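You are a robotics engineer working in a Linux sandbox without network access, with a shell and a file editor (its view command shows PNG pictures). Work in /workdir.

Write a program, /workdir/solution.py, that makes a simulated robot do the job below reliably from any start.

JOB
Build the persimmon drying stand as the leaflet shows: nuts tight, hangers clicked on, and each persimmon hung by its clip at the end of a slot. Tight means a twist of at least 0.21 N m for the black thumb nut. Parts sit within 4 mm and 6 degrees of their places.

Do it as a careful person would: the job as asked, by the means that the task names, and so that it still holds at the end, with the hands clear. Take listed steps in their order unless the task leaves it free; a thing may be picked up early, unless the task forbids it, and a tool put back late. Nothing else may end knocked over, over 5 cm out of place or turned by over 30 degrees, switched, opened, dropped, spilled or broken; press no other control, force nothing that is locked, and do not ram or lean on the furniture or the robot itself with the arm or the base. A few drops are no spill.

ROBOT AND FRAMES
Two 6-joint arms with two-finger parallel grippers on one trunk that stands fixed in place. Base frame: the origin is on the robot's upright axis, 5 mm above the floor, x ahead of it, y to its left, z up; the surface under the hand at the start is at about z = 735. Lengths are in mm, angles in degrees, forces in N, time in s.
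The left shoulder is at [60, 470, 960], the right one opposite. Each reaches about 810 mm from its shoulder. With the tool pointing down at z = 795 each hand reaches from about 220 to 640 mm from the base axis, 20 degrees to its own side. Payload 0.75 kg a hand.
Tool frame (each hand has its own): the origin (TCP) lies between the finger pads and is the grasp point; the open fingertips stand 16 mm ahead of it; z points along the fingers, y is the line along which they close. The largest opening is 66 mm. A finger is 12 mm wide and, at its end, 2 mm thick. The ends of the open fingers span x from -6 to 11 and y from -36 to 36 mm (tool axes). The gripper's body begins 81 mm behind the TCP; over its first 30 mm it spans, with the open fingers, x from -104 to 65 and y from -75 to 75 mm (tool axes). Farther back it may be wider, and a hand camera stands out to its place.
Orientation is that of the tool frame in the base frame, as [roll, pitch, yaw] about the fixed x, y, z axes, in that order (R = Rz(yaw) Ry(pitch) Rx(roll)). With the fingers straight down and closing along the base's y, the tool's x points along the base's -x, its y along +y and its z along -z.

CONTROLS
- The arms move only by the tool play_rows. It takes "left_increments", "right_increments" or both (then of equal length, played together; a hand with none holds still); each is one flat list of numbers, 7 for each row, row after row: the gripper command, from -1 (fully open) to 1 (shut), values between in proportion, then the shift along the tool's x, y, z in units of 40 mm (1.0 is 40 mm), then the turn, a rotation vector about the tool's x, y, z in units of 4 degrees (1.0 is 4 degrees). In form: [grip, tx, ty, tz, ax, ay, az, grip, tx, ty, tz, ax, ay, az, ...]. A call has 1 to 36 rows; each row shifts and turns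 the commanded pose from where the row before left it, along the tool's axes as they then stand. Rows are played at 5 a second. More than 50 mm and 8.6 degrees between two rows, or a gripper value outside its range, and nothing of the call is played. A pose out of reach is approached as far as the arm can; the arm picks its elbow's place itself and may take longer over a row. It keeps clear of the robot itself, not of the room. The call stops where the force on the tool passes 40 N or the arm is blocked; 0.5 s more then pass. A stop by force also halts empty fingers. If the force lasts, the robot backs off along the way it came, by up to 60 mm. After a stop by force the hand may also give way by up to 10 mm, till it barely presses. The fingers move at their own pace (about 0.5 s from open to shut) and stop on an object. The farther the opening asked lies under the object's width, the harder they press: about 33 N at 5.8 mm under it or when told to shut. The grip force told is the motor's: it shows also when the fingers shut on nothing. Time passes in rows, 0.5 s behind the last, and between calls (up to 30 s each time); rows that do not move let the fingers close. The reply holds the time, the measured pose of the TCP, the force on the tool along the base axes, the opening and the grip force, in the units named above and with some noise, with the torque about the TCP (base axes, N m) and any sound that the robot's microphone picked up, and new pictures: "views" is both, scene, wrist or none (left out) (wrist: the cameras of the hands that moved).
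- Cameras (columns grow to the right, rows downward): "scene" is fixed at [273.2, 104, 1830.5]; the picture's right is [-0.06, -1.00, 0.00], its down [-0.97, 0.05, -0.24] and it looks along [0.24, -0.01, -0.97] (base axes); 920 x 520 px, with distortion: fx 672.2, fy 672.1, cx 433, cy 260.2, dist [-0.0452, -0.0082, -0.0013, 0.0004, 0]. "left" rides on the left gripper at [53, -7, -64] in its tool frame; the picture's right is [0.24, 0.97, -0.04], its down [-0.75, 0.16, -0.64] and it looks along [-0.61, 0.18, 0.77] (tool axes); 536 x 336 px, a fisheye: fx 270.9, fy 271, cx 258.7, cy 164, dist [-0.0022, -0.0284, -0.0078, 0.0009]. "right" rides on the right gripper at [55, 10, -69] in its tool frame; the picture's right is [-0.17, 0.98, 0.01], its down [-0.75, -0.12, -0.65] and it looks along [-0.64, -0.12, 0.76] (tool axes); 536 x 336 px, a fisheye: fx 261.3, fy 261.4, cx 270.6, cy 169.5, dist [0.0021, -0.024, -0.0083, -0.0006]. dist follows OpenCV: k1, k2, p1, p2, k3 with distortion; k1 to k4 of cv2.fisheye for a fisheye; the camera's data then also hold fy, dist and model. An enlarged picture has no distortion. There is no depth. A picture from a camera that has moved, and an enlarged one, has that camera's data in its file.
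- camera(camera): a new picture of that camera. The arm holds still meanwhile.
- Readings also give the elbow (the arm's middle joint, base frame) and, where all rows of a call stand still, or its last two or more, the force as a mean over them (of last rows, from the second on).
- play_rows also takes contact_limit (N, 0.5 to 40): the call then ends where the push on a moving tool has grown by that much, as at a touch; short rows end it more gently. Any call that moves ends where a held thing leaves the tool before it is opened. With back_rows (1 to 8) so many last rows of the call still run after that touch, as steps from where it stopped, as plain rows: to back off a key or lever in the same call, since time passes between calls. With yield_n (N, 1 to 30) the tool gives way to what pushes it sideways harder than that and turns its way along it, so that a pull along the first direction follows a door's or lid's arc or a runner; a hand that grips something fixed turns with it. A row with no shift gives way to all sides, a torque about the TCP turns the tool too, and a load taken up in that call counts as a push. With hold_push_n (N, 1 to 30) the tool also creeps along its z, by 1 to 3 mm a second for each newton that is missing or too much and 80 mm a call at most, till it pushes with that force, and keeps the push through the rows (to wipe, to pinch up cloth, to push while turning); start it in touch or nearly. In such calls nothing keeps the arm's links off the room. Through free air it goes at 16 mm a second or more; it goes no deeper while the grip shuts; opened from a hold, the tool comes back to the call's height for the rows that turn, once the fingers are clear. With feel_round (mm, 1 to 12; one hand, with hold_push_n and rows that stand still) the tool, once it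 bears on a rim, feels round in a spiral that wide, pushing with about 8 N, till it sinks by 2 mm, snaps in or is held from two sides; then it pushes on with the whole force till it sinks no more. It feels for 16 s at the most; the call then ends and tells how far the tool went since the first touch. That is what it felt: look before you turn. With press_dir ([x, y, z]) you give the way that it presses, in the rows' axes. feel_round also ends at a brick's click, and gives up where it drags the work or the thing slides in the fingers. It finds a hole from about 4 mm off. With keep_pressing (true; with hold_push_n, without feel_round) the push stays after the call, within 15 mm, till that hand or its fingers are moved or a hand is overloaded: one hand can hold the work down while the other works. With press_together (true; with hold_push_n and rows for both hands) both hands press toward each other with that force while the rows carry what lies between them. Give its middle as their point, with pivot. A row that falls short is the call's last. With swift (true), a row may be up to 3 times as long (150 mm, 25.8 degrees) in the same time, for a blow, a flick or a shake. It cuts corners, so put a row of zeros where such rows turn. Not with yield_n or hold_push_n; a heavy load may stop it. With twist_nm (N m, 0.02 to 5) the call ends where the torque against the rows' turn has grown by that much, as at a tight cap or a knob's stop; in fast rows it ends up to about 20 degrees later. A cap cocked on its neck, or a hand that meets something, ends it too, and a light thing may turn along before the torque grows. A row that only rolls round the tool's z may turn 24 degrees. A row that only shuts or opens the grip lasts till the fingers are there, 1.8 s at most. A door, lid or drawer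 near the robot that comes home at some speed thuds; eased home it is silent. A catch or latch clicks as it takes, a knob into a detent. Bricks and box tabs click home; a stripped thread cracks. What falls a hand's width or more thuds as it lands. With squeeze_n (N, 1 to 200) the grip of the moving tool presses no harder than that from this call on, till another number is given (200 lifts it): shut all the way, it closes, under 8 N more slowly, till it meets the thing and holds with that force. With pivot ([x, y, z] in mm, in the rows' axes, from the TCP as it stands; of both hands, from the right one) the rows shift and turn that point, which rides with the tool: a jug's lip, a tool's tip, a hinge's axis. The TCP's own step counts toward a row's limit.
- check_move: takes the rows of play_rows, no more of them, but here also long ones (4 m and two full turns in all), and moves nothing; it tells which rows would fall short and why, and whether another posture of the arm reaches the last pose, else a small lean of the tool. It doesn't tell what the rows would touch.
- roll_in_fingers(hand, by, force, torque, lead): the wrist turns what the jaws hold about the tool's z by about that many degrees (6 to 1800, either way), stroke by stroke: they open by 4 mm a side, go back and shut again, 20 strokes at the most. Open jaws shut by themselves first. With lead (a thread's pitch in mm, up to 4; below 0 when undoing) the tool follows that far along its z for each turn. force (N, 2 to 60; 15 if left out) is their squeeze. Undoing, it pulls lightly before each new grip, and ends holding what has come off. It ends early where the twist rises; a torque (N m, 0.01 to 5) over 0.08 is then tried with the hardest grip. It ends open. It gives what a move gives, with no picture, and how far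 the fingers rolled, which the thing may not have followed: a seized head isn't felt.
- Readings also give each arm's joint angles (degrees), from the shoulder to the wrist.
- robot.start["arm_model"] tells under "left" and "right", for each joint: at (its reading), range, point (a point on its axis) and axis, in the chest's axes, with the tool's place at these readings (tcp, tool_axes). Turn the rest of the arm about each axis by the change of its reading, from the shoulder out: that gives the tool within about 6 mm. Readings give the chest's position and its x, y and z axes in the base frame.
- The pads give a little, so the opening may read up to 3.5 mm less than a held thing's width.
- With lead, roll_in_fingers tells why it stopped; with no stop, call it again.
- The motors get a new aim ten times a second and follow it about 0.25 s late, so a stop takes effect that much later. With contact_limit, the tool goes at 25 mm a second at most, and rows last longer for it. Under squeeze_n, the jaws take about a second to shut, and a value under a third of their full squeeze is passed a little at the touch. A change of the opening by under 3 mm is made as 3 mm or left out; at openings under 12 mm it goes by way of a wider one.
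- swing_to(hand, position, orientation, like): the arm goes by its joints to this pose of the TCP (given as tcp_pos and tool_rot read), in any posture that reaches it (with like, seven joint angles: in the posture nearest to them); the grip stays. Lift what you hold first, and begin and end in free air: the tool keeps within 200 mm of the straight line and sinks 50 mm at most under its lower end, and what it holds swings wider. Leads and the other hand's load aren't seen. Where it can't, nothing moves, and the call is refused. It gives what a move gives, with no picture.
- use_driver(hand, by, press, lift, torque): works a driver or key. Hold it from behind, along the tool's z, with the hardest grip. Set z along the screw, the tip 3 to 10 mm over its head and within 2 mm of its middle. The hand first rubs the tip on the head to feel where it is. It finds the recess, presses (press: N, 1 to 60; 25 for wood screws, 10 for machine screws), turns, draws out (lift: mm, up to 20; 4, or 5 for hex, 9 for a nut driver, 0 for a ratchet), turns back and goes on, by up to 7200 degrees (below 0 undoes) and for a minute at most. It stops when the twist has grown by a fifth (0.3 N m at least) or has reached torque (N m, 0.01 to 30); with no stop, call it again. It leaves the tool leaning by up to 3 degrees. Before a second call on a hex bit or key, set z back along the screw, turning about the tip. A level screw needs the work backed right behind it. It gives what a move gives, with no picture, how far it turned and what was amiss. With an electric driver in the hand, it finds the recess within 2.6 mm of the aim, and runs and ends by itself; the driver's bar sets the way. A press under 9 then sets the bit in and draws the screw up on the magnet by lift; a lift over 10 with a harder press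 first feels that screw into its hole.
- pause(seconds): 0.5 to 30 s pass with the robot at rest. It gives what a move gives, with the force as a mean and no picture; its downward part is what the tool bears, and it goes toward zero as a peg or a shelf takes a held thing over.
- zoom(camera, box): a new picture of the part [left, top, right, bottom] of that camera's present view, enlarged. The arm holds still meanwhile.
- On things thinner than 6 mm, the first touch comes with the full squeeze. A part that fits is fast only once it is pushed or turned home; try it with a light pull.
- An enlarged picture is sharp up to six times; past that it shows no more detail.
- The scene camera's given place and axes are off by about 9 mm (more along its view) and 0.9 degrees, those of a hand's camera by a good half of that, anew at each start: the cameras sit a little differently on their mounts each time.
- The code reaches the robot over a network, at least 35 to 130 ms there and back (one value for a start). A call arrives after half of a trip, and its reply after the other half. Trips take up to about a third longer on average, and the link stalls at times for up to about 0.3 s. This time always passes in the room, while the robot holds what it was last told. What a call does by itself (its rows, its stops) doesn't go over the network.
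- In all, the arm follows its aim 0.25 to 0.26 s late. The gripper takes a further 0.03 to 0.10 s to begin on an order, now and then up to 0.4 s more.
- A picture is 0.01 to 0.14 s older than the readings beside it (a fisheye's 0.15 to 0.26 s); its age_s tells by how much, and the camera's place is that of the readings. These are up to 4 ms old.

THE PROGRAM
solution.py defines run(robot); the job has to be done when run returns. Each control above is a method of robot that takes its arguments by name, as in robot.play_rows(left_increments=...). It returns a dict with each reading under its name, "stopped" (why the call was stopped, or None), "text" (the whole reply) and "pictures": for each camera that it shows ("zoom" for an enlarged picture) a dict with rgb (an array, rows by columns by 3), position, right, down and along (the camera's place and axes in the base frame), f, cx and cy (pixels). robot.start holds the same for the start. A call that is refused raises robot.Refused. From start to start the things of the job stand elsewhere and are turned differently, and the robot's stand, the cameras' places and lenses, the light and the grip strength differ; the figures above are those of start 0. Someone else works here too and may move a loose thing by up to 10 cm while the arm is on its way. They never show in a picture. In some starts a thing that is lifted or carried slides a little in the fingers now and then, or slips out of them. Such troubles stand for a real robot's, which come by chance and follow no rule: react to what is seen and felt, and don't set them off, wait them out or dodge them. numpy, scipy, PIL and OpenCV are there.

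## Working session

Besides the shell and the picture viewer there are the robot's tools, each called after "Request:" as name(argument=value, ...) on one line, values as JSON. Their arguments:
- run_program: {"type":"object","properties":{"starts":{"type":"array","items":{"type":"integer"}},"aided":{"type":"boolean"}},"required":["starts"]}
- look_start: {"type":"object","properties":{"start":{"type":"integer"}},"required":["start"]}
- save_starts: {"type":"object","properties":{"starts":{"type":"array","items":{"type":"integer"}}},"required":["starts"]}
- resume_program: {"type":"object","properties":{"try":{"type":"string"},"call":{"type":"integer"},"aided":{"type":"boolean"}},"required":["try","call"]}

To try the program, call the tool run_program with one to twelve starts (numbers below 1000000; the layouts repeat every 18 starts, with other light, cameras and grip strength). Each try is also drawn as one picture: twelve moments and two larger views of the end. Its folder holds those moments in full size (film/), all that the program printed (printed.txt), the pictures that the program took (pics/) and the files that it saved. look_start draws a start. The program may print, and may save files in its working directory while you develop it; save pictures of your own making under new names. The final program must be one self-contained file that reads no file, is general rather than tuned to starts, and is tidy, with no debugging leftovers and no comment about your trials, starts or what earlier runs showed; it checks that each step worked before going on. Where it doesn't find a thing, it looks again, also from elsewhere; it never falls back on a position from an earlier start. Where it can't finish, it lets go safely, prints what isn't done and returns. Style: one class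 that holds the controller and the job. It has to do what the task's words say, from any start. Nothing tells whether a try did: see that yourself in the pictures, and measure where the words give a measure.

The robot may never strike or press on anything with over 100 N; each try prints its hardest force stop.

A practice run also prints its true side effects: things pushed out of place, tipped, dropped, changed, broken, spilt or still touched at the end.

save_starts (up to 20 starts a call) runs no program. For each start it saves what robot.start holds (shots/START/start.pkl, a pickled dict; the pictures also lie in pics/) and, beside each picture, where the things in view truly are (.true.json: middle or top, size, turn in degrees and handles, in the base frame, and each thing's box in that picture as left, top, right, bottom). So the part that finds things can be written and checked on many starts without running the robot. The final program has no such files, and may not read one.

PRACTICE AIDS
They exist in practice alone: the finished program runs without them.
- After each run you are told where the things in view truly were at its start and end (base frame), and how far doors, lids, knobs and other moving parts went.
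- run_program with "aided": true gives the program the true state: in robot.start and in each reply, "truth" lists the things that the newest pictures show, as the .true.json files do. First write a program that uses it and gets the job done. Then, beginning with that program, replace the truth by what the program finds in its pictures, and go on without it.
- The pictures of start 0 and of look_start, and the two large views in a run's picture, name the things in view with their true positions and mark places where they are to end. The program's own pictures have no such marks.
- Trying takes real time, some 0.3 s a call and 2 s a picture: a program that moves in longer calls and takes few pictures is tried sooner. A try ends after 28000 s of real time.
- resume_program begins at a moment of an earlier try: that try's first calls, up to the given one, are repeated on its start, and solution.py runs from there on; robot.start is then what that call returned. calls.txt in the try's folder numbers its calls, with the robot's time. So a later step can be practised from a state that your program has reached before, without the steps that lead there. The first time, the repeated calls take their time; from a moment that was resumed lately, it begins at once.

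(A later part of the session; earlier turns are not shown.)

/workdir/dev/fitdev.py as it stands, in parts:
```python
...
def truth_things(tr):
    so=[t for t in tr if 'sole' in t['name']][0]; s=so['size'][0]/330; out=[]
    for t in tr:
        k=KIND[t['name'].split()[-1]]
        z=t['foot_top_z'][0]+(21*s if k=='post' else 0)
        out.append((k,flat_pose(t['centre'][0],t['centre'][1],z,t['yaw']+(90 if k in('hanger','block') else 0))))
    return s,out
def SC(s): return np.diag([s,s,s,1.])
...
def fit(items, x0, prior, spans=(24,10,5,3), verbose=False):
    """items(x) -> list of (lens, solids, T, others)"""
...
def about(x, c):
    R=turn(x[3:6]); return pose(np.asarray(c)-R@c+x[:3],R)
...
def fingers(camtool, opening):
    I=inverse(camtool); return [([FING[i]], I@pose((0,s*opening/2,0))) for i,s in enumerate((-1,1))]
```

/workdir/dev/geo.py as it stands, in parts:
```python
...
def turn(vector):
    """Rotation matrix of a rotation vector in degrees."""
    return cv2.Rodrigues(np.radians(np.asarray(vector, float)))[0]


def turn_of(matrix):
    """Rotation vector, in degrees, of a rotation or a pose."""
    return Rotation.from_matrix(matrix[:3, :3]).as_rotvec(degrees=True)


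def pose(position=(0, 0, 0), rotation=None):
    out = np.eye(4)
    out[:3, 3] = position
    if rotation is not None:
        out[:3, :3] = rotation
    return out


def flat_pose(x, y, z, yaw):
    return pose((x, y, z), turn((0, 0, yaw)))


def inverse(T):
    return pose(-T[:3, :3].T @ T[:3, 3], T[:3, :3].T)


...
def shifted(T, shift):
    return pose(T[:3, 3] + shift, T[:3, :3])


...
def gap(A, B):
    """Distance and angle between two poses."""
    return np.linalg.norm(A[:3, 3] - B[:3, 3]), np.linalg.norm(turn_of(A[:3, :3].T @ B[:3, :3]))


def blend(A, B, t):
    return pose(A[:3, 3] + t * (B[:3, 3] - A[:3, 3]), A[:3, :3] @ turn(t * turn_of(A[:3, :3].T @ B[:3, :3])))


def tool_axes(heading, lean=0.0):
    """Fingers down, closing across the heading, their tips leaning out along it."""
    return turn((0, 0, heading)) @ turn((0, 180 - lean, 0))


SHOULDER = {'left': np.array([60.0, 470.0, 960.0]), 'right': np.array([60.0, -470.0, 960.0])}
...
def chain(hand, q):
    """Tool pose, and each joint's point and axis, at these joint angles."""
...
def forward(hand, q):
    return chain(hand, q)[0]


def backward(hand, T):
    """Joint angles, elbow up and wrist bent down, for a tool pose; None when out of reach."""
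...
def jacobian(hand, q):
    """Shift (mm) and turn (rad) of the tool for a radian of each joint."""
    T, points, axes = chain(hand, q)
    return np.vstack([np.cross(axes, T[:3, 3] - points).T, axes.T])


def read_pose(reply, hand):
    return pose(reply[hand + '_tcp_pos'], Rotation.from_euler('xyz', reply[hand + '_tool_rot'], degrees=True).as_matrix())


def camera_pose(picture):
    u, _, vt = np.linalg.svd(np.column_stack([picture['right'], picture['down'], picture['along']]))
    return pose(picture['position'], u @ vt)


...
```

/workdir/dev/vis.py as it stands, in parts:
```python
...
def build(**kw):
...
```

```bash
cd /workdir && cat > dev/t3.py <<'EOF'
from fitdev import *
from scipy.optimize import least_squares
res=pickle.load(open('/workdir/tmp/handposes.pkl','rb'))
def grav(h,q):
    T,P,A=chain(h,q)
    ms=[(0.8,(P[1]+P[2])/2,2),(0.75,(P[2]+P[4])/2,3),(0.75,P[4]+T[:3,2]*80-T[:3,0]*12,6)]
    tau=np.zeros(6)
    for m,c,n in ms:
        for j in range(n): tau[j]+=A[j]@np.cross((c-P[j])/1000,[0,0,-9.81*m])
    return tau
for st,L in res.items():
  for h in ('right','left'):
    A=[l for l in L if l['h']==h]
    pT=pose((140,215 if h=='left' else -215,1030),tool_axes(-72 if h=='left' else 72))
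    for l in A:
        l['qq']=backward(h,l['T']); l['path']=np.array([backward(h,blend(pT,l['T'],t)) for t in np.linspace(0,1,12)]); pT=l['T']; l['g']=grav(h,l['qq']); l['lag']=backward(h,l['cmd'])-l['qq']
    G=[l for l in A if l['q']>.65]; qm=np.mean([l['qq'] for l in G],0)
    for name in ('off+b','off+g+b','off+b+l','off+b+s','off+g+b+s'):
        def rs(p,raw=False):
            o=[]; z=np.zeros(6); b=np.abs(p[18:24])
            for l in A:
                for d in np.diff(l['path'],axis=0): z=np.clip(z-d,-b,b)
                if l['q']<=.65: continue
                dq=p[:6]+z
                if 'g' in name: dq+=p[12:18]*l['g']
                if 'l' in name: dq+=p[24:30]*l['lag']
                if 's' in name: dq+=p[24:30]*(l['qq']-qm)/50
                Tm=forward(h,l['qq']+dq)@l['CT']@pose(p[6:9],turn(p[9:12]))@inverse(l['CT'])
                Tt=l['T']@about(l['x'],np.zeros(3))
                o.append(np.r_[Tt[:3,3]-Tm[:3,3],turn_of(Tt[:3,:3]@Tm[:3,:3].T)])
            o=np.array(o)
            if raw: return o
            return np.r_[(o*[1,1,1,3,3,3]).ravel(),p/np.r_[[3]*6,[5]*3,[.5]*3,[1]*6,[1]*6,[1]*6]]
        p0=np.zeros(30); p0[18:24]=.4
        r=least_squares(rs,p0)
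        print(st,h,name.ljust(9),len(G),rs(r.x,True).std(0))
    print('    off',r.x[:6],'mount',r.x[6:12],'g',r.x[12:18],'\n    b',r.x[18:24],'s',r.x[24:])
EOF
cd dev && time python3 t3.py
```

```text
16 right off+b     19 [1.02 2.97 2.02 0.31 0.39 0.44]
16 right off+g+b   19 [0.99 2.78 2.03 0.34 0.37 0.45]
16 right off+b+l   19 [1.21 2.57 1.97 0.41 0.39 0.42]
16 right off+b+s   19 [1.01 2.63 1.89 0.37 0.35 0.41]
16 right off+g+b+s 19 [1.02 2.58 1.88 0.38 0.34 0.41]
    off [ 1.14  0.31  2.24 -1.23 -4.1   6.28] mount [  0.29  -1.28 -15.71  -0.32  -0.19   0.07] g [-0.   -0.12 -0.13 -0.16  1.57  0.01] 
    b [-0.23  0.21  0.35  0.5   0.05  1.06] s [-0.53 -1.08 -1.71 -0.17 -0.92  0.25]
16 left off+b     19 [2.25 1.31 1.74 0.34 0.38 0.32]
16 left off+g+b   19 [2.22 1.34 1.61 0.33 0.37 0.32]
16 left off+b+l   19 [2.08 1.25 1.7  0.32 0.37 0.34]
16 left off+b+s   19 [2.26 1.18 1.51 0.34 0.37 0.32]
16 left off+g+b+s 19 [2.23 1.28 1.52 0.32 0.37 0.32]
    off [ 0.62 -1.58  1.16 -1.9  -0.79  1.04] mount [ 7.7   7.64 -2.64  0.08  0.2   0.1 ] g [ 0.    0.12 -0.14  0.13  1.53 -0.  ] 
    b [ 0.23 -0.05 -0.12  0.39  0.23  0.84] s [-0.65 -0.37 -0.42 -0.52 -0.52 -0.09]
2 right off+b     16 [1.11 1.01 1.03 0.23 0.22 0.21]
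2 right off+g+b   16 [1.   0.96 0.89 0.23 0.22 0.2 ]
2 right off+b+l   16 [0.9  0.89 1.03 0.21 0.24 0.19]
2 right off+b+s   16 [0.91 0.8  0.94 0.22 0.19 0.2 ]
2 right off+g+b+s 16 [0.87 0.79 0.91 0.22 0.2  0.2 ]
    off [-1.03  0.21 -1.78  2.87  0.63  2.55] mount [-1.43  1.24 -3.35 -0.01  0.31  0.32] g [-0.   -0.08  0.55  0.12  0.7  -0.  ] 
    b [0.06 0.15 0.21 0.17 0.16 0.31] s [-0.72 -0.59 -0.82 -0.5  -0.27 -0.25]
2 left off+b     21 [2.56 2.17 1.54 0.55 0.44 0.54]
2 left off+g+b   21 [2.4  2.1  1.54 0.54 0.38 0.55]
2 left off+b+l   21 [2.22 1.97 1.28 0.49 0.37 0.49]
2 left off+b+s   21 [2.12 2.07 1.41 0.43 0.33 0.49]
2 left off+g+b+s 21 [2.1  2.05 1.41 0.43 0.33 0.49]
    off [ 0.59  3.02 -3.43 -0.97  2.    4.5 ] mount [-1.63 -0.12 -7.03 -0.19 -0.04  0.13] g [ 0.   -0.31  0.6   0.69 -0.15 -0.02] 
    b [0.29 0.25 0.3  0.43 0.28 0.78] s [-1.45 -0.35 -1.35 -1.2  -1.49 -0.54]
15 right off+b     21 [1.69 1.58 2.08 0.46 0.35 0.48]
15 right off+g+b   21 [1.66 1.54 1.86 0.43 0.34 0.48]
15 right off+b+l   21 [1.74 1.43 1.99 0.43 0.32 0.41]
15 right off+b+s   21 [1.54 1.4  1.83 0.4  0.33 0.49]
15 right off+g+b+s 21 [1.52 1.41 1.78 0.39 0.34 0.49]
    off [-0.77 -1.15 -1.13  4.03 -2.71 -2.63] mount [-0.21 -0.05  2.8  -0.19  0.09 -0.02] g [ 0.   -0.16  1.09  0.03  0.38  0.  ] 
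    b [0.1  0.35 0.54 0.12 0.38 0.48] s [-0.88  0.25 -1.39 -0.79 -1.31 -0.14]
15 left off+b     22 [1.68 1.72 1.83 0.3  0.34 0.34]
15 left off+g+b   22 [1.64 1.74 1.79 0.29 0.33 0.35]
15 left off+b+l   22 [1.45 1.69 1.66 0.33 0.3  0.34]
15 left off+b+s   22 [1.66 1.6  1.75 0.3  0.32 0.36]
15 left off+g+b+s 22 [1.66 1.6  1.69 0.28 0.32 0.36]
    off [-0.24  2.59  1.16 -0.22 -1.06  0.67] mount [ 5.94  4.52  4.45 -0.09  0.77  0.48] g [-0.   -0.41 -0.12 -0.35  0.38  0.  ] 
    b [0.19 0.17 0.28 0.19 0.07 0.63] s [-0.43  0.72 -0.63 -0.89 -0.35 -0.21]
real	0m35.335s
user	0m35.466s
sys	0m0.044s
```

```bash
cd /workdir && cat > dev/t4.py <<'EOF'
from fitdev import *
res=pickle.load(open('/workdir/tmp/handposes.pkl','rb'))
for st,h,mount in ((2,'left',[-2.13,-0.78,-6.05,0.18,-0.09,0.07]),(15,'left',[6.22,4.2,5.16,-0.12,0.87,0.52])):
    A=[l for l in res[st] if l['h']==h]; pq=backward(h,pose((140,215 if h=='left' else -215,1030),tool_axes(-72 if h=='left' else 72)))
    E=[]
    for l in A:
        q=backward(h,l['T']); Tt=l['T']@about(l['x'],np.zeros(3))@l['CT']@inverse(pose(mount[:3],turn(mount[3:])))@inverse(l['CT'])
        e=np.degrees(np.linalg.solve(jacobian(h,q),np.r_[Tt[:3,3]-l['T'][:3,3],np.radians(turn_of(Tt[:3,:3]@l['T'][:3,:3].T))]))
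        E.append((e,q-pq,q,l['q'])); pq=q
    m=np.median([e[0] for e in E],0)
    for e,d,q,qq in E: print(e-m,d.round().astype(int),q.round().astype(int),'%.2f'%qq)
    print()
EOF
cd dev && python3 t4.py
```

```text
[-0.09 -0.44  0.11 -0.32  0.74  1.67] [ 22  38 -32  16  -9 -83] [-51  21  82  16  74 -83] 0.74
[-0.39 -0.38  0.5   0.6  -0.6  -2.08] [ 22   5  -7 -39  -9 147] [-28  27  75 -23  66  64] 0.68
[ 0.47 -0.86  1.4   0.07 -1.08  1.01] [ -27   11  -19   28   17 -116] [-55  38  56   5  83 -52] 0.76
[-0.66  0.22 -0.11  0.22  0.56 -0.86] [ 18 -16  26   4 -26  30] [-37  22  82   9  56 -23] 0.84
[ 0.44 -1.26  1.46  0.89 -1.42 -0.47] [-10  17 -20  -9  26   2] [-47  39  61  -1  82 -21] 0.68
[ 0.43 -0.26  0.8  -0.6  -0.45  1.23] [ -6   0  -2  14  -5 -49] [-54  39  59  13  78 -70] 0.67
[-0.35  1.39 -2.45 -0.1   2.15 -1.17] [  5 -24  42   1 -27  26] [-49  15 101  14  51 -44] 0.80
[-0.17 -1.43  2.41  0.59 -1.04 -1.11] [ 10  28 -52 -19  15  58] [-38  43  49  -5  66  14] 0.72
[ 0.57  1.11 -1.73 -0.03 -0.62 -0.02] [ -6 -12  20   5  15  -3] [-44  31  69   0  81  11] 0.76
[-0.94  0.67 -1.09  2.53  0.63 -3.28] [ 16 -26  39 -31 -30  55] [-28   6 108 -32  50  66] 0.71
[ 0.33 -2.79  4.82 -0.81 -2.69  1.06] [ -9  39 -67  26  27 -50] [-37  44  41  -5  77  17] 0.67
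[ 0.61  0.4  -1.08 -0.35  0.33 -0.33] [ -8 -19  43   3  -8  32] [-45  25  84  -2  70  49] 0.70
[-1.22  0.15 -0.26  1.9   0.31 -1.65] [ 19  -9  13 -25 -11  27] [-26  16  97 -27  59  76] 0.66
[ 0.88 -1.48  2.41 -0.65 -1.66  0.83] [-23  17 -31  22  15 -40] [-49  33  67  -5  73  36] 0.75
[-0.52 -0.73  1.01 -0.34 -1.25  0.15] [  6   9 -15   6  16  -7] [-44  42  52   1  89  29] 0.66
[ 0.09  0.65 -0.93 -0.01  0.71  0.83] [  3 -24  37  -1 -24 -33] [-41  18  89   1  65  -4] 0.70
[ 0.59  0.01  0.56  0.23  0.41 -0.55] [-7  0 -5 -1 -3  3] [-47  18  84   0  62  -1] 0.69
[-0.58  0.12 -0.36  0.47 -0.01 -1.78] [ 23  18 -31 -21  22  71] [-24  36  52 -20  84  70] 0.53
[ 0.83 -0.01 -0.45 -0.48  0.01  1.  ] [-18  -4  18  20  -6 -37] [-42  32  71  -1  78  33] 0.66
[-0.18  0.2  -0.22  0.01  0.16  0.97] [  5   0   0   1   3 -23] [-38  32  71   0  80  11] 0.70
[ 0.26  0.85 -1.25 -0.58  1.28  1.43] [ -2 -18  25   6 -22 -36] [-40  14  95   7  58 -25] 0.73
[-0.42 -1.98  3.52  0.69 -2.29  0.02] [  4  21 -41  -4  28  -3] [-36  35  55   2  86 -28] 0.72

[-0.11 -0.99  1.44  0.2   0.03 -0.81] [ 24  48 -45  -5 -11  37] [-49  31  69  -5  73  37] 0.81
[-0.14 -0.59  1.1  -0.45 -0.75  0.04] [  6   9 -15   6  15  -7] [-43  40  54   1  88  29] 0.85
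[-0.07  0.86 -1.36 -0.1   1.21  0.48] [  3 -23  36  -1 -24 -33] [-40  17  90   1  64  -3] 0.87
[ 0.45  0.31  0.04  0.01  0.65 -0.55] [-6  0 -5 -1 -3  4] [-46  17  85   0  61   1] 0.82
[-0.5  -0.79  1.06  0.65 -0.58 -1.68] [ 23  18 -32 -20  22  71] [-23  36  54 -21  84  72] 0.82
[ 1.22  0.25 -1.21 -1.08  0.83  1.03] [-18  -4  19  20  -7 -37] [-41  31  72   0  77  34] 0.73
[ 0.06  0.13 -0.36 -0.43  0.7   0.68] [  5  -1   0   1   2 -22] [-37  30  72   0  80  12] 0.78
[ 0.12  0.84 -1.58 -0.42  1.59  0.79] [ -2 -18  24   6 -22 -36] [-38  13  97   6  57 -24] 0.89
[-0.1  -0.24  0.52  0.2  -0.17 -0.39] [  4  21 -40  -4  27  -3] [-35  34  57   2  85 -27] 0.88
[ 0.69 -0.6   0.5  -0.41 -0.16  0.77] [ -6   2   0   3  -3 -17] [-41  36  57   5  81 -44] 0.89
[ 0.22  0.02  0.29 -0.54 -0.01  0.32] [-10   5  -5  27  -2 -35] [-51  41  51  32  80 -79] 0.85
[-0.16  0.41 -0.61  0.8  -0.03 -1.24] [  4 -11  14 -29   4  34] [-47  30  65   3  83 -44] 0.84
[-0.26 -0.4   0.11 -1.04  0.61  0.81] [ 11   3   0  13 -11 -17] [-36  33  65  17  72 -62] 0.92
[ 0.15  0.59 -0.39  0.62  0.3  -1.77] [-12  -3  -1 -17   1  63] [-48  30  64   0  74   2] 0.78
[-0.06  0.29 -0.46 -0.04  0.01  0.58] [ -2  -3   7   5   3 -44] [-51  27  71   5  77 -42] 0.87
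[-0.01 -0.4   1.03  0.23 -0.13 -0.89] [  8  19 -31  -8  11  69] [-43  46  40  -3  88  27] 0.81
[ 0.01 -0.1   0.31 -0.01 -0.19  0.21] [  2  -8  21   2  -5 -68] [-41  38  61   0  83 -41] 0.73
[-0.5   0.18 -0.11  0.7  -0.73 -1.68] [ 18 -15  37 -39 -34 125] [-22  22  98 -40  49  84] 0.75
[ 0.13 -0.02  0.54 -0.37 -0.6   0.63] [-10  -4 -10  37  13 -74] [-32  18  88  -3  61  10] 0.76
[ 0.12 -0.03 -0.39  0.49  0.74 -1.25] [-4  5 -2 -4 -3 19] [-36  23  86  -7  58  29] 0.73
[-0.02 -0.03 -0.04  0.13  0.32 -0.04] [  4   5  -8   8  10 -39] [-33  28  77   1  69 -10] 0.90
[ 0.13  0.34 -0.14  0.32 -0.21 -1.22] [ -5 -10  13 -19  -5  79] [-38  18  90 -18  64  68] 0.76
```

```bash
cd /workdir && cat > solution.py <<'EOF'
import sys; sys.path.insert(0,'/workdir/dev')
from geo import *
import pickle, time
def run(robot):
    cmd = {h: read_pose(robot.start, h) for h in SHOULDER}
    log = []
    def go(h, T, g=-1, step=35):
        d, a = gap(cmd[h], T); n = int(max(d/step, a/7, 0))+1
        rows = []; A = cmd[h]; P = A
        for i in range(n):
            B = blend(A, T, (i+1)/n); D = inverse(P)@B; P = B
            rows += [g, *(D[:3,3]/40), *(turn_of(D)/4)]
        r = robot.play_rows(**{h+'_increments': [float(x) for x in rows]})
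        cmd[h] = T
        if r['stopped']: print('STOP', r['stopped'])
        return r
    def rec(h, r, tag):
        z = robot.zoom(camera=h, box=[100,0,440,200])['pictures']['zoom']
        log.append(dict(tag=tag, pic=z, read=read_pose(r,h), cmd=cmd[h], r={k: v for k, v in r.items() if k != 'pictures'}))
    go('right', pose((140,-215,1030), tool_axes(72)))
    h='left'
    T0 = pose((450,110,880), tool_axes(-30, 10))
    rec(h, go(h, T0), 'first')
    q = backward(h, T0)
    for j, stp in enumerate((.25,.4,.4,.5,.5,.6)):
        for s in [1]*7+[-1]*14+[1]*7:
            q[j] += s*stp
            rec(h, go(h, forward(h, q)), f'j{j}')
    T = forward(h, q)
    for j in range(3):
        for s in [1]*7+[-1]*14+[1]*7:
            T = shifted(T, np.eye(3)[j]*s*2.5)
            rec(h, go(h, T), f'c{j}')
    pickle.dump(dict(log=log, start=robot.start), open('data.pkl', 'wb'))
EOF
```

```text
(no output)
```

Request:
run_program(starts=[15], aided=true)

```text
start 15: the program ran to its end; ended at 215 s after 507 calls; force stops 0; side effects: none; picture: runs/005_start15/film.png
truly, at the start (base frame, mm): drying stand sole middle [591.0, 102.0, 746.0], turned -95.0 degrees; notched beam middle [446.0, 111.0, 744.0], turned -84.0 degrees; stand post middle [543.0, -181.0, 811.0], turned 87.0 degrees; stand post middle [602.0, -184.0, 811.0], turned 87.0 degrees; peeled persimmon middle [319.0, 213.0, 769.0], turned -79.0 degrees; peeled persimmon middle [528.0, 311.0, 769.0], turned -97.0 degrees; peeled persimmon middle [599.0, 300.0, 769.0], turned -102.0 degrees; peeled persimmon middle [306.0, 367.0, 769.0], turned -103.0 degrees; peeled persimmon middle [508.0, 388.0, 769.0], turned -89.0 degrees; peeled persimmon middle [612.0, 443.0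, 769.0], turned -104.0 degrees; black thumb nut middle [373.0, -106.0, 741.0], turned -58.0 degrees; black thumb nut middle [433.0, -122.0, 741.0], turned -66.0 degrees; green fruit hanger middle [475.0, -366.0, 749.0], turned -14.0 degrees; green fruit hanger middle [584.0, -354.0, 749.0], turned 32.0 degrees; green fruit hanger middle [737.0, -210.0, 749.0], turned 19.0 degrees; post block middle [572.0, -183.0, 746.0], turned -93.0 degrees
truly, at the end (base frame, mm): drying stand sole middle [591.0, 102.0, 746.0], turned -95.0 degrees; notched beam middle [446.0, 111.0, 744.0], turned -84.0 degrees; stand post middle [543.0, -181.0, 811.0], turned 87.0 degrees; stand post middle [602.0, -184.0, 811.0], turned 87.0 degrees; peeled persimmon middle [319.0, 213.0, 769.0], turned -79.0 degrees; peeled persimmon middle [528.0, 311.0, 769.0], turned -97.0 degrees; peeled persimmon middle [599.0, 300.0, 769.0], turned -102.0 degrees; peeled persimmon middle [306.0, 367.0, 769.0], turned -103.0 degrees; peeled persimmon middle [508.0, 388.0, 769.0], turned -89.0 degrees; peeled persimmon middle [612.0, 443.0, 769.0], turned -104.0 degrees; black thumb nut middle [373.0, -106.0, 741.0], turned -58.0 degrees; black thumb nut middle [433.0, -122.0, 741.0], turned -66.0 degrees; green fruit hanger middle [475.0, -366.0, 749.0], turned -14.0 degrees; green fruit hanger middle [584.0, -354.0, 749.0], turned 32.0 degrees; green fruit hanger middle [737.0, -210.0, 749.0], turned 19.0 degrees; post block middle [572.0, -183.0, 746.0], turned -93.0 degrees
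```

```bash
cd /workdir && cat > dev/t5.py <<'EOF'
from fitdev import *
M=build(stud=33.)
D=pickle.load(open(f'/workdir/runs/005_start15/data.pkl','rb'))
s,th=truth_things(D['start']['truth'])
th=[t for t in th if t[0] in('sole','beam')]
x=np.zeros(6); L=[]; h='left'
for n,p in enumerate(D['log']):
    lens=p['pic']; C=camera_pose(lens); T=p['read']; CT=inverse(T)@C; F=fingers(CT,66)
    items=lambda x:[(lens,M[k],inverse(T@about(x,np.zeros(3))@CT)@O@SC(s),F) for k,O in th]
    if n==0:
        CT0=CT
        x,cov,q,ms=fit(items,x,[6,6,6,3,3,3],spans=(40,30,16,8,4,3))
        it2=lambda y:[(lens,M[k],inverse(T@about(y,np.zeros(3))@CT)@O@(flat_pose(y[6],y[7],0,y[8]) if k=='beam' else np.eye(4))@SC(s),F) for k,O in th]
        y,cov,q,ms=fit(it2,np.r_[x,0,0,0],[6,6,6,3,3,3,1,1,1],spans=(8,4,3)); x=y[:6]; print(y,q)
        th[1]=('beam',th[1][1]@flat_pose(y[6],y[7],0,y[8]))
    x,cov,q,ms=fit(items,x,[6,6,6,3,3,3],spans=(10,4,3))
    lens.pop('smooth')
    L.append(dict(tag=p['tag'],C=T@about(x,np.zeros(3))@CT,read=C@inverse(CT0),cmd=p['cmd'],r=p['r'],q=q,CT=CT0))
pickle.dump(L,open('/workdir/tmp/steps.pkl','wb'))
EOF
cat > dev/plot.py <<'EOF'
import numpy as np, cv2
COL=[(255,0,0),(0,150,0),(0,0,255),(200,120,0),(160,0,160),(0,160,160),(0,0,0)]
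def plots(panels, fn, w=900, h=170, cols=2):
    rows=(len(panels)+cols-1)//cols; im=np.full((rows*h,cols*w,3),255,np.uint8)
    for i,(title,series) in enumerate(panels):
        x0,y0=(i%cols)*w,(i//cols)*h
        ser=[(np.arange(len(s)),np.asarray(s)) if not isinstance(s,tuple) else (np.asarray(s[0]),np.asarray(s[1])) for s in series]
        xl,xh=min(s[0].min() for s in ser),max(s[0].max() for s in ser); lo,hi=min(s[1].min() for s in ser),max(s[1].max() for s in ser)+1e-9
        f=lambda x,y:np.stack([x0+10+(x-xl)/(xh-xl+1e-9)*(w-20),y0+h-8-(y-lo)/(hi-lo)*(h-26)],-1).astype(np.int32)
        if lo<0<hi: cv2.polylines(im,[f(np.array([xl,xh]),np.zeros(2))],False,(200,200,200))
        for k,(x,y) in enumerate(ser):
            cv2.polylines(im,[f(x,y)],False,COL[k%7],1,cv2.LINE_AA)
            for p in f(x,y): cv2.circle(im,tuple(p),1,COL[k%7],-1)
        cv2.putText(im,f'{title} y[{lo:.2f},{hi:.2f}] x[{xl:.1f},{xh:.1f}]',(x0+5,y0+13),0,.45,(0,0,0),1,cv2.LINE_AA); cv2.rectangle(im,(x0,y0),(x0+w,y0+h),(150,150,150))
    cv2.imwrite(fn,im[:,:,::-1])
EOF
cat > dev/t6.py <<'EOF'
from fitdev import *
from plot import *
L=pickle.load(open('/workdir/tmp/steps.pkl','rb')); h='left'
mount=[6.22,4.2,5.16,-0.12,0.87,0.52]
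qt=np.array([backward(h,l['C']@inverse(l['CT']@pose(mount[:3],turn(mount[3:])))) for l in L])
qr=np.array([backward(h,l['read']) for l in L]); qc=np.array([backward(h,l['cmd']) for l in L])
P=[]
for j in range(6):
    P.append((f'j{j} cmd(r) read(g) true(b)',[qc[:,j]-qc[0,j],qr[:,j]-qc[0,j],qt[:,j]-qc[0,j]-np.mean(qt[:,j]-qr[:,j])]))
    P.append((f'j{j} true-read',[qt[:,j]-qr[:,j]]))
plots(P,'/workdir/tmp/a.png')
print(min(l['q'] for l in L))
EOF
cd dev && time python3 t5.py && python3 t6.py
```

```text
[-0.1   6.94 -3.52 -0.48 -0.05 -0.3   0.18  0.04 -0.26] 0.8388525595575457
0.7680397559271396
real	0m10.830s
user	0m10.856s
sys	0m0.120s
```

View /workdir/tmp/a.png

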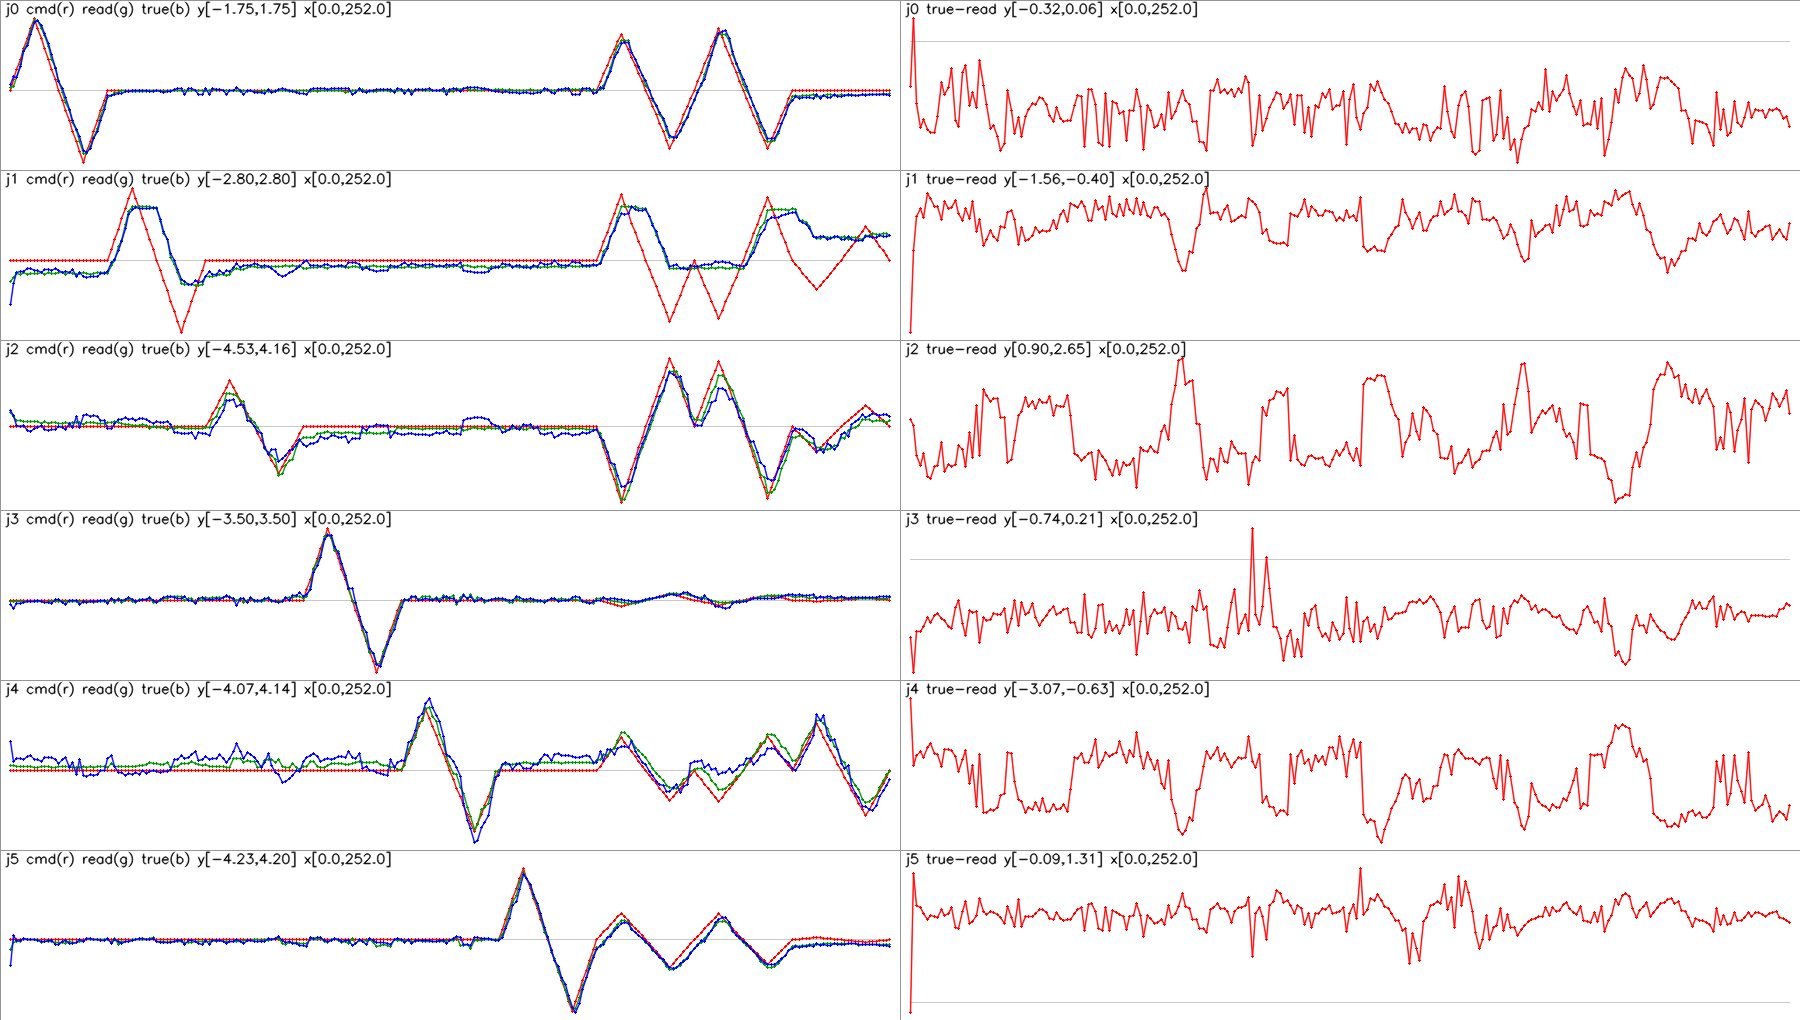

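```bash
cd /workdir && cat > dev/t6.py <<'EOF'
from fitdev import *
from plot import *
L=pickle.load(open('/workdir/tmp/steps.pkl','rb')); h='left'
qr=np.array([backward(h,l['read']) for l in L]); qc=np.array([backward(h,l['cmd']) for l in L])
P=[]
for j in range(6):
    P.append((f'j{j} lag(r), cmd/4(g)',[qc[:,j]-qr[:,j],(qc[:,j]-qc[0,j])/4]))
d=np.array([l['cmd'][:3,3]-l['read'][:3,3] for l in L]); P.append(('cart lag',list(d.T)))
F=np.array([l['r']['left_force'] for l in L]); P.append(('force',list(F.T)))
d=np.array([turn_of(l['cmd'][:3,:3]@l['read'][:3,:3].T) for l in L]); P.append(('rot lag',list(d.T)))
F=np.array([l['r']['left_wrist_torque'] for l in L]); P.append(('torque',list(F.T)))
plots(P,'/workdir/tmp/a.png',h=190)
EOF
cd dev && python3 t6.py
```

```text
(no output)
```

View /workdir/tmp/a.png

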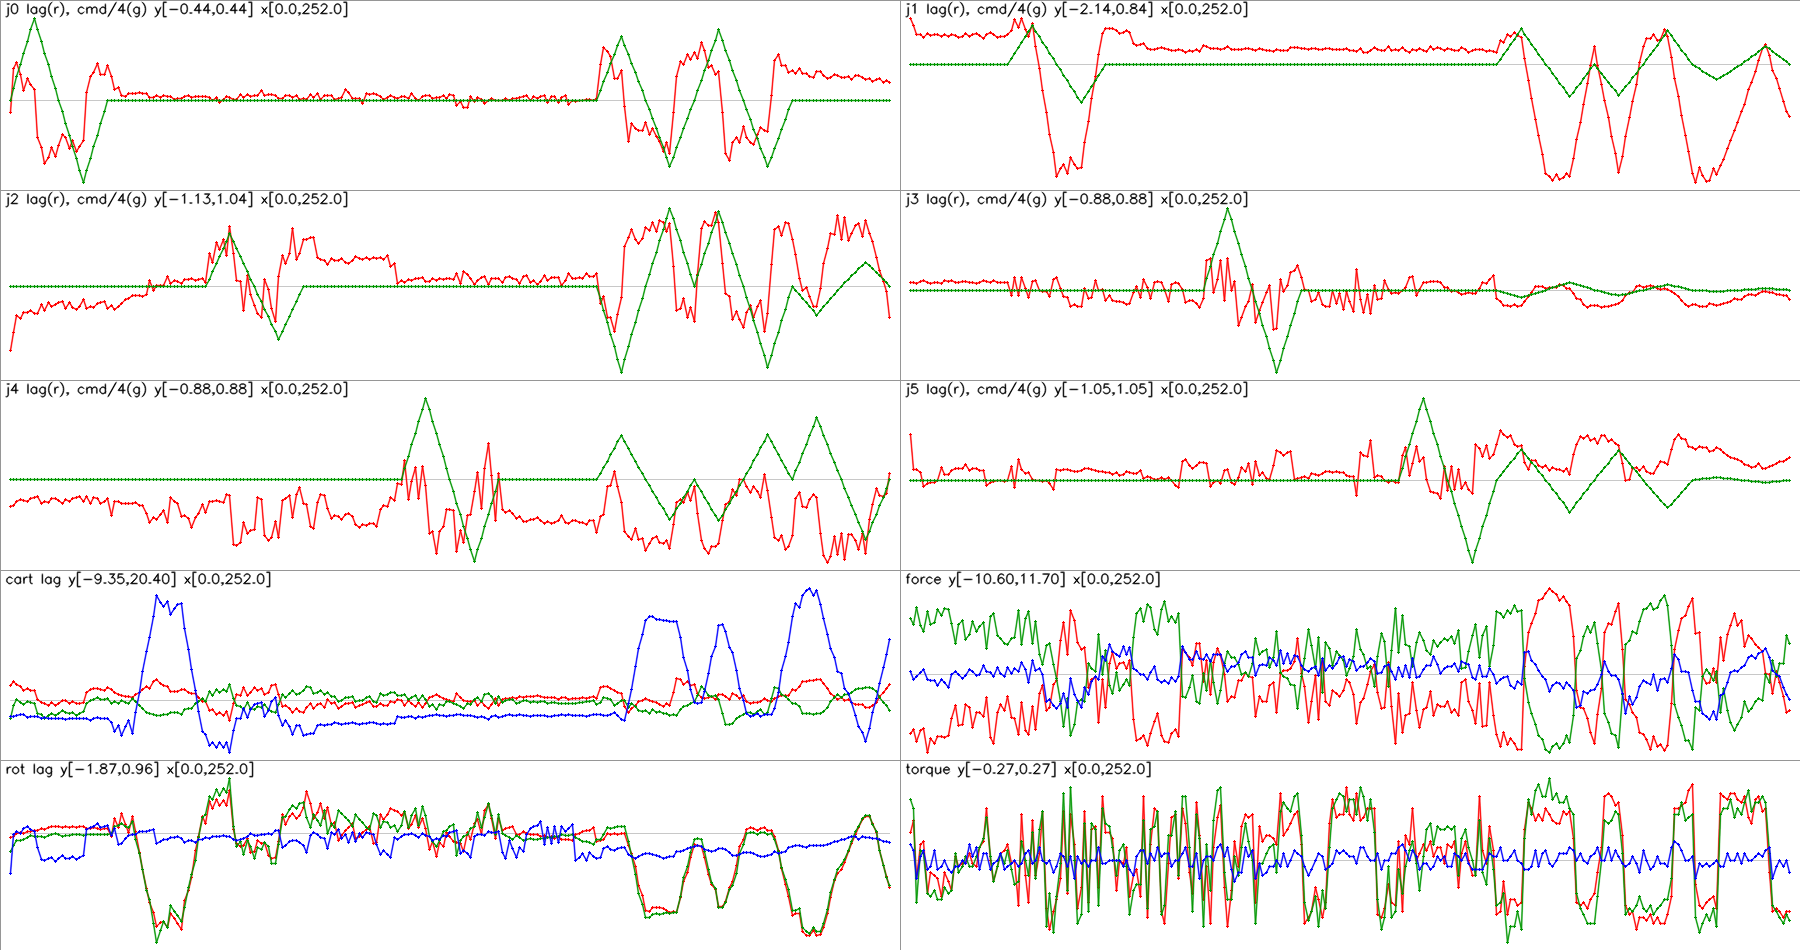

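```bash
cd /workdir && cat > dev/t7.py <<'EOF'
from fitdev import *
from plot import *
L=pickle.load(open('/workdir/tmp/steps.pkl','rb')); h='left'
qr=np.array([backward(h,l['read']) for l in L]); qc=np.array([backward(h,l['cmd']) for l in L])
tau=[]
for l,q in zip(L,qr):
    J=jacobian(h,q); tau.append(np.r_[J[:3,:3].T@l['r']['left_force']/1000,J[3:,3:].T@l['r']['left_wrist_torque']])
tau=np.array(tau); lag=qc-qr
for j in range(6):
    k=np.polyfit(lag[:,j],tau[:,j],1); print(j,k,np.corrcoef(lag[:,j],tau[:,j])[0,1].round(2),tau[:,j].min().round(2),tau[:,j].max().round(2))
for st in (16,2,15):
    D=pickle.load(open(f'/workdir/runs/004_start{st}/data.pkl','rb'))
    for h in SHOULDER:
        G=[(backward(h,T),backward(h,read_pose(r,h))) for hh,T,r in D['log'] if hh==h]
        c=np.array([g[0] for g in G]); lag=c-np.array([g[1] for g in G]); dq=np.diff(c,axis=0); lag=lag[1:]
        print(st,h,'hi',np.array([np.median(lag[(dq[:,j]>2),j]) for j in range(6)]),'lo',np.array([np.median(lag[dq[:,j]<-2,j]) for j in range(6)]))
EOF
cd dev && python3 t7.py
cat > /workdir/dev/arm0.py <<'EOF'
from geo import *
import pickle
np.set_printoptions(precision=2, suppress=True, linewidth=200)
class Arm0:
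    def __init__(self, robot):
        self.robot = robot; self.reply = robot.start
        self.command = {h: read_pose(robot.start, h) for h in SHOULDER}
        self.jaw = {h: -1.0 for h in SHOULDER}
        self.slack = {h: np.array([[-.2, -1.8, -.45, -.2, -.5, -.1], [.2, .6, .65, .2, .0, .3]]) for h in SHOULDER}
        self.f = open('log.txt', 'w'); self.pics = []
    def log(self, *a): print(*a, file=self.f, flush=True)
    def read(self, h): return read_pose(self.reply, h)
    def play(self, h, poses, **opt):
        for i in range(0, len(poses), 36):
            rows = []
            for B in poses[i:i+36]:
                D = inverse(self.command[h]) @ B; self.command[h] = B
                rows += [self.jaw[h], *(D[:3, 3] / 40), *(turn_of(D) / 4)]
            self.reply = self.robot.play_rows(**{h + '_increments': [float(x) for x in rows]}, **opt)
            if self.reply['stopped']: self.log('STOP', self.reply['stopped']); break
        return self.reply
    def go(self, h, T, speed=30, rest=1):
        A = self.read(h); d, a = gap(A, T); n = int(1.5*max(d / speed, a / 6)) + 1
        q = backward(h, A); qc = backward(h, self.command[h]); lag = qc - q if qc is not None else np.zeros(6)
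        lo, hi = self.slack[h]; out = []
        for t in (np.arange(n) + 1) / n:
            qn = backward(h, blend(A, T, t*t*(3-2*t))); dq = qn - q; q = qn
            k = np.clip(np.abs(dq) / np.array([.05,.1,.1,.15,.15,.3]), 0, 1)**2
            lag = lag + k * (np.where(dq > 0, hi, lo) - lag)
            out.append(forward(h, q + lag))
        return self.play(h, out + [out[-1]] * rest)
    def settle(self, h, T, tol=.5, n=10):
        errs = []
        for i in range(n):
            A = self.read(h); e = T[:3,3]-A[:3,3]; errs.append(np.linalg.norm(e*[1,1,.5]))
            if errs[-1] < tol: break
            q = backward(h, A); lag = backward(h, self.command[h]) - q
            J = jacobian(h, q)*np.pi/180; J[3:] *= 180/np.pi
            W = np.array([1,1,.6,.35,.35,.5]); err = np.r_[e, turn_of(T[:3,:3]@A[:3,:3].T)]
            dq = np.linalg.lstsq(np.vstack([J*W[:,None], np.diag([.3,.8,.3,.1,.1,.1])]), np.r_[err*W, np.zeros(6)], rcond=None)[0]
            lo, hi = self.slack[h]
            k = np.clip(np.abs(dq) / np.array([.04,.1,.1,.15,.15,.3]), 0, 1)**2
            edge = np.where(dq > 0, np.maximum(hi, lag), np.minimum(lo, lag))
            P = forward(h, q + dq + lag + .8*k*(edge-lag))
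            self.play(h, [P])
        self.log('settle', np.array(errs), gap(self.read(h), T)[1].round(2))
    def snap(self, h, name, box=[100,0,440,200]):
        z = self.robot.zoom(camera=h, box=box)
        self.pics.append(dict(name=name, cam=h, pic=z['pictures']['zoom'], read={k: self.read(k) for k in SHOULDER}, cmd=dict(self.command), opening={k: self.reply[k+'_opening'] for k in SHOULDER}, truth=z.get('truth')))
    def show(self, tag, h):
        r = self.reply
        self.log(tag, r['clock'], 'read', self.read(h)[:3,3], 'lag', self.command[h][:3,3]-self.read(h)[:3,3], 'qlag', backward(h,self.command[h])-backward(h,self.read(h)), 'F', r[h+'_force'], r[h+'_wrist_torque'], r[h+'_opening'])
    def save(self): pickle.dump(dict(pics=self.pics, start=self.robot.start), open('data.pkl', 'wb'))
EOF
cat > /workdir/solution.py <<'EOF'
import sys; sys.path.insert(0,'/workdir/dev')
from arm0 import *
def run(robot):
    A = Arm0(robot); rng = np.random.default_rng(2)
    A.go('right', pose((140,-215,1030), tool_axes(72)))
    h = 'left'; k = 0
    while k < 24:
        p = np.array([rng.uniform(400, 540), 100 + rng.uniform(-80, 110), 746+rng.uniform(110, 220)])
        T = pose(p, tool_axes(-rng.uniform(-30, 100), rng.uniform(-5, 35)))
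        q = backward(h, T)
        if q is None or q[2] < 28 or q[1] > 66: continue
        k += 1
        A.go(h, T); A.settle(h, T); A.snap(h, f'left{k}', [70,0,470,230])
    A.jaw[h] = 1
    T = pose((330, 60, 800), tool_axes(-50)); A.go(h, shifted(T,[0,0,100])); A.go(h, T); T = shifted(T, [0,0,-35]); A.go(h, T); A.settle(h, T)
    A.show('pre', h)
    for i in range(16):
        A.play(h, [shifted(A.command[h], [0,0,-3])]+[shifted(A.command[h], [0,0,-3])]*2); A.show('down', h)
        if A.reply[h+'_force'][2] > 30: break
    for i in range(i+1):
        A.play(h, [shifted(A.command[h], [0,0,3])]+[shifted(A.command[h], [0,0,3])]*2); A.show('up', h)
    A.go(h, T); A.show('back', h)
    c = A.command[h]
    r = A.play(h, [shifted(c, [0,0,-3*i]) for i in range(1,20)], contact_limit=6); A.show('contact', h); A.log(r['text'][:400])
    A.command[h] = A.read(h)
    A.play(h, [A.command[h]]); A.show('zero', h)
    A.play(h, [shifted(A.command[h],[0,0,30])]*2); A.show('up30', h)
    A.play(h, [shifted(A.command[h],[0,0,20])]*2); A.show('up20', h)
    A.go(h, shifted(T,[0,0,-5])); A.show('back', h)
    r = A.play(h, [A.command[h]]*15, hold_push_n=15); A.show('hold', h); A.log(r['text'][:500])
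    A.command[h] = A.read(h)
    A.play(h, [A.command[h]]); A.show('zero', h)
    A.play(h, [shifted(A.command[h],[0,0,30])]*2); A.show('up30', h)
    A.play(h, [shifted(A.command[h],[0,0,20])]*2); A.show('up20', h)
    A.save()
EOF
```

```text
0 [-0.98  0.  ] -0.44 -0.82 0.63
1 [-0.25  0.14] -0.16 -2.35 3.35
2 [-5.34  1.49] -0.83 -4.31 4.66
3 [-0.08  0.  ] -0.24 -0.09 0.09
4 [-0.49 -0.16] -0.56 -0.32 0.3
5 [-0.01  0.  ] -0.09 -0.07 0.08
16 left hi [0.1  0.56 0.19 0.42 0.15 0.44] lo [-0.22 -1.81 -0.27 -0.12 -0.25 -0.52]
16 right hi [0.06 0.43 0.2  0.53 0.07 0.55] lo [-0.36 -1.7  -0.02  0.1  -0.47 -0.27]
2 left hi [ 0.23  0.91  0.33 -0.    0.6   0.46] lo [-0.14 -1.35 -1.1  -0.39 -0.14 -0.16]
2 right hi [0.1  0.35 0.31 0.25 0.35 0.38] lo [-0.23 -1.9  -0.24 -0.34 -0.61 -0.29]
15 left hi [0.24 0.9  0.41 0.23 0.37 0.36] lo [-0.15 -1.52 -0.78 -0.31 -0.11 -0.16]
15 right hi [0.26 0.78 0.42 0.31 0.07 0.45] lo [-0.09 -1.89 -0.52 -0.28 -0.52 -0.19]
```

Request:
run_program(starts=[15], aided=true)

```text
start 15: the program ran to its end; ended at 260 s after 247 calls; force stops 1, the hardest at 40 N; side effects: none; picture: runs/006_start15/film.png
truly, at the start (base frame, mm): drying stand sole middle [591.0, 102.0, 746.0], turned -95.0 degrees; notched beam middle [446.0, 111.0, 744.0], turned -84.0 degrees; stand post middle [543.0, -181.0, 811.0], turned 87.0 degrees; stand post middle [602.0, -184.0, 811.0], turned 87.0 degrees; peeled persimmon middle [319.0, 213.0, 769.0], turned -79.0 degrees; peeled persimmon middle [528.0, 311.0, 769.0], turned -97.0 degrees; peeled persimmon middle [599.0, 300.0, 769.0], turned -102.0 degrees; peeled persimmon middle [306.0, 367.0, 769.0], turned -103.0 degrees; peeled persimmon middle [508.0, 388.0, 769.0], turned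 -89.0 degrees; peeled persimmon middle [612.0, 443.0, 769.0], turned -104.0 degrees; black thumb nut middle [373.0, -106.0, 741.0], turned -58.0 degrees; black thumb nut middle [433.0, -122.0, 741.0], turned -66.0 degrees; green fruit hanger middle [475.0, -366.0, 749.0], turned -14.0 degrees; green fruit hanger middle [584.0, -354.0, 749.0], turned 32.0 degrees; green fruit hanger middle [737.0, -210.0, 749.0], turned 19.0 degrees; post block middle [572.0, -183.0, 746.0], turned -93.0 degrees
truly, at the end (base frame, mm): drying stand sole middle [591.0, 102.0, 746.0], turned -95.0 degrees; notched beam middle [446.0, 111.0, 744.0], turned -84.0 degrees; stand post middle [543.0, -181.0, 811.0], turned 87.0 degrees; stand post middle [602.0, -184.0, 811.0], turned 87.0 degrees; peeled persimmon middle [319.0, 213.0, 769.0], turned -79.0 degrees; peeled persimmon middle [528.0, 311.0, 769.0], turned -97.0 degrees; peeled persimmon middle [599.0, 300.0, 769.0], turned -102.0 degrees; peeled persimmon middle [306.0, 367.0, 769.0], turned -103.0 degrees; peeled persimmon middle [508.0, 388.0, 769.0], turned -89.0 degrees; peeled persimmon middle [612.0, 443.0, 769.0], turned -104.0 degrees; black thumb nut middle [373.0, -106.0, 741.0], turned -58.0 degrees; black thumb nut middle [433.0, -122.0, 741.0], turned -66.0 degrees; green fruit hanger middle [475.0, -366.0, 749.0], turned -14.0 degrees; green fruit hanger middle [584.0, -354.0, 749.0], turned 32.0 degrees; green fruit hanger middle [737.0, -210.0, 749.0], turned 19.0 degrees; post block middle [572.0, -183.0, 746.0], turned -93.0 degrees
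```

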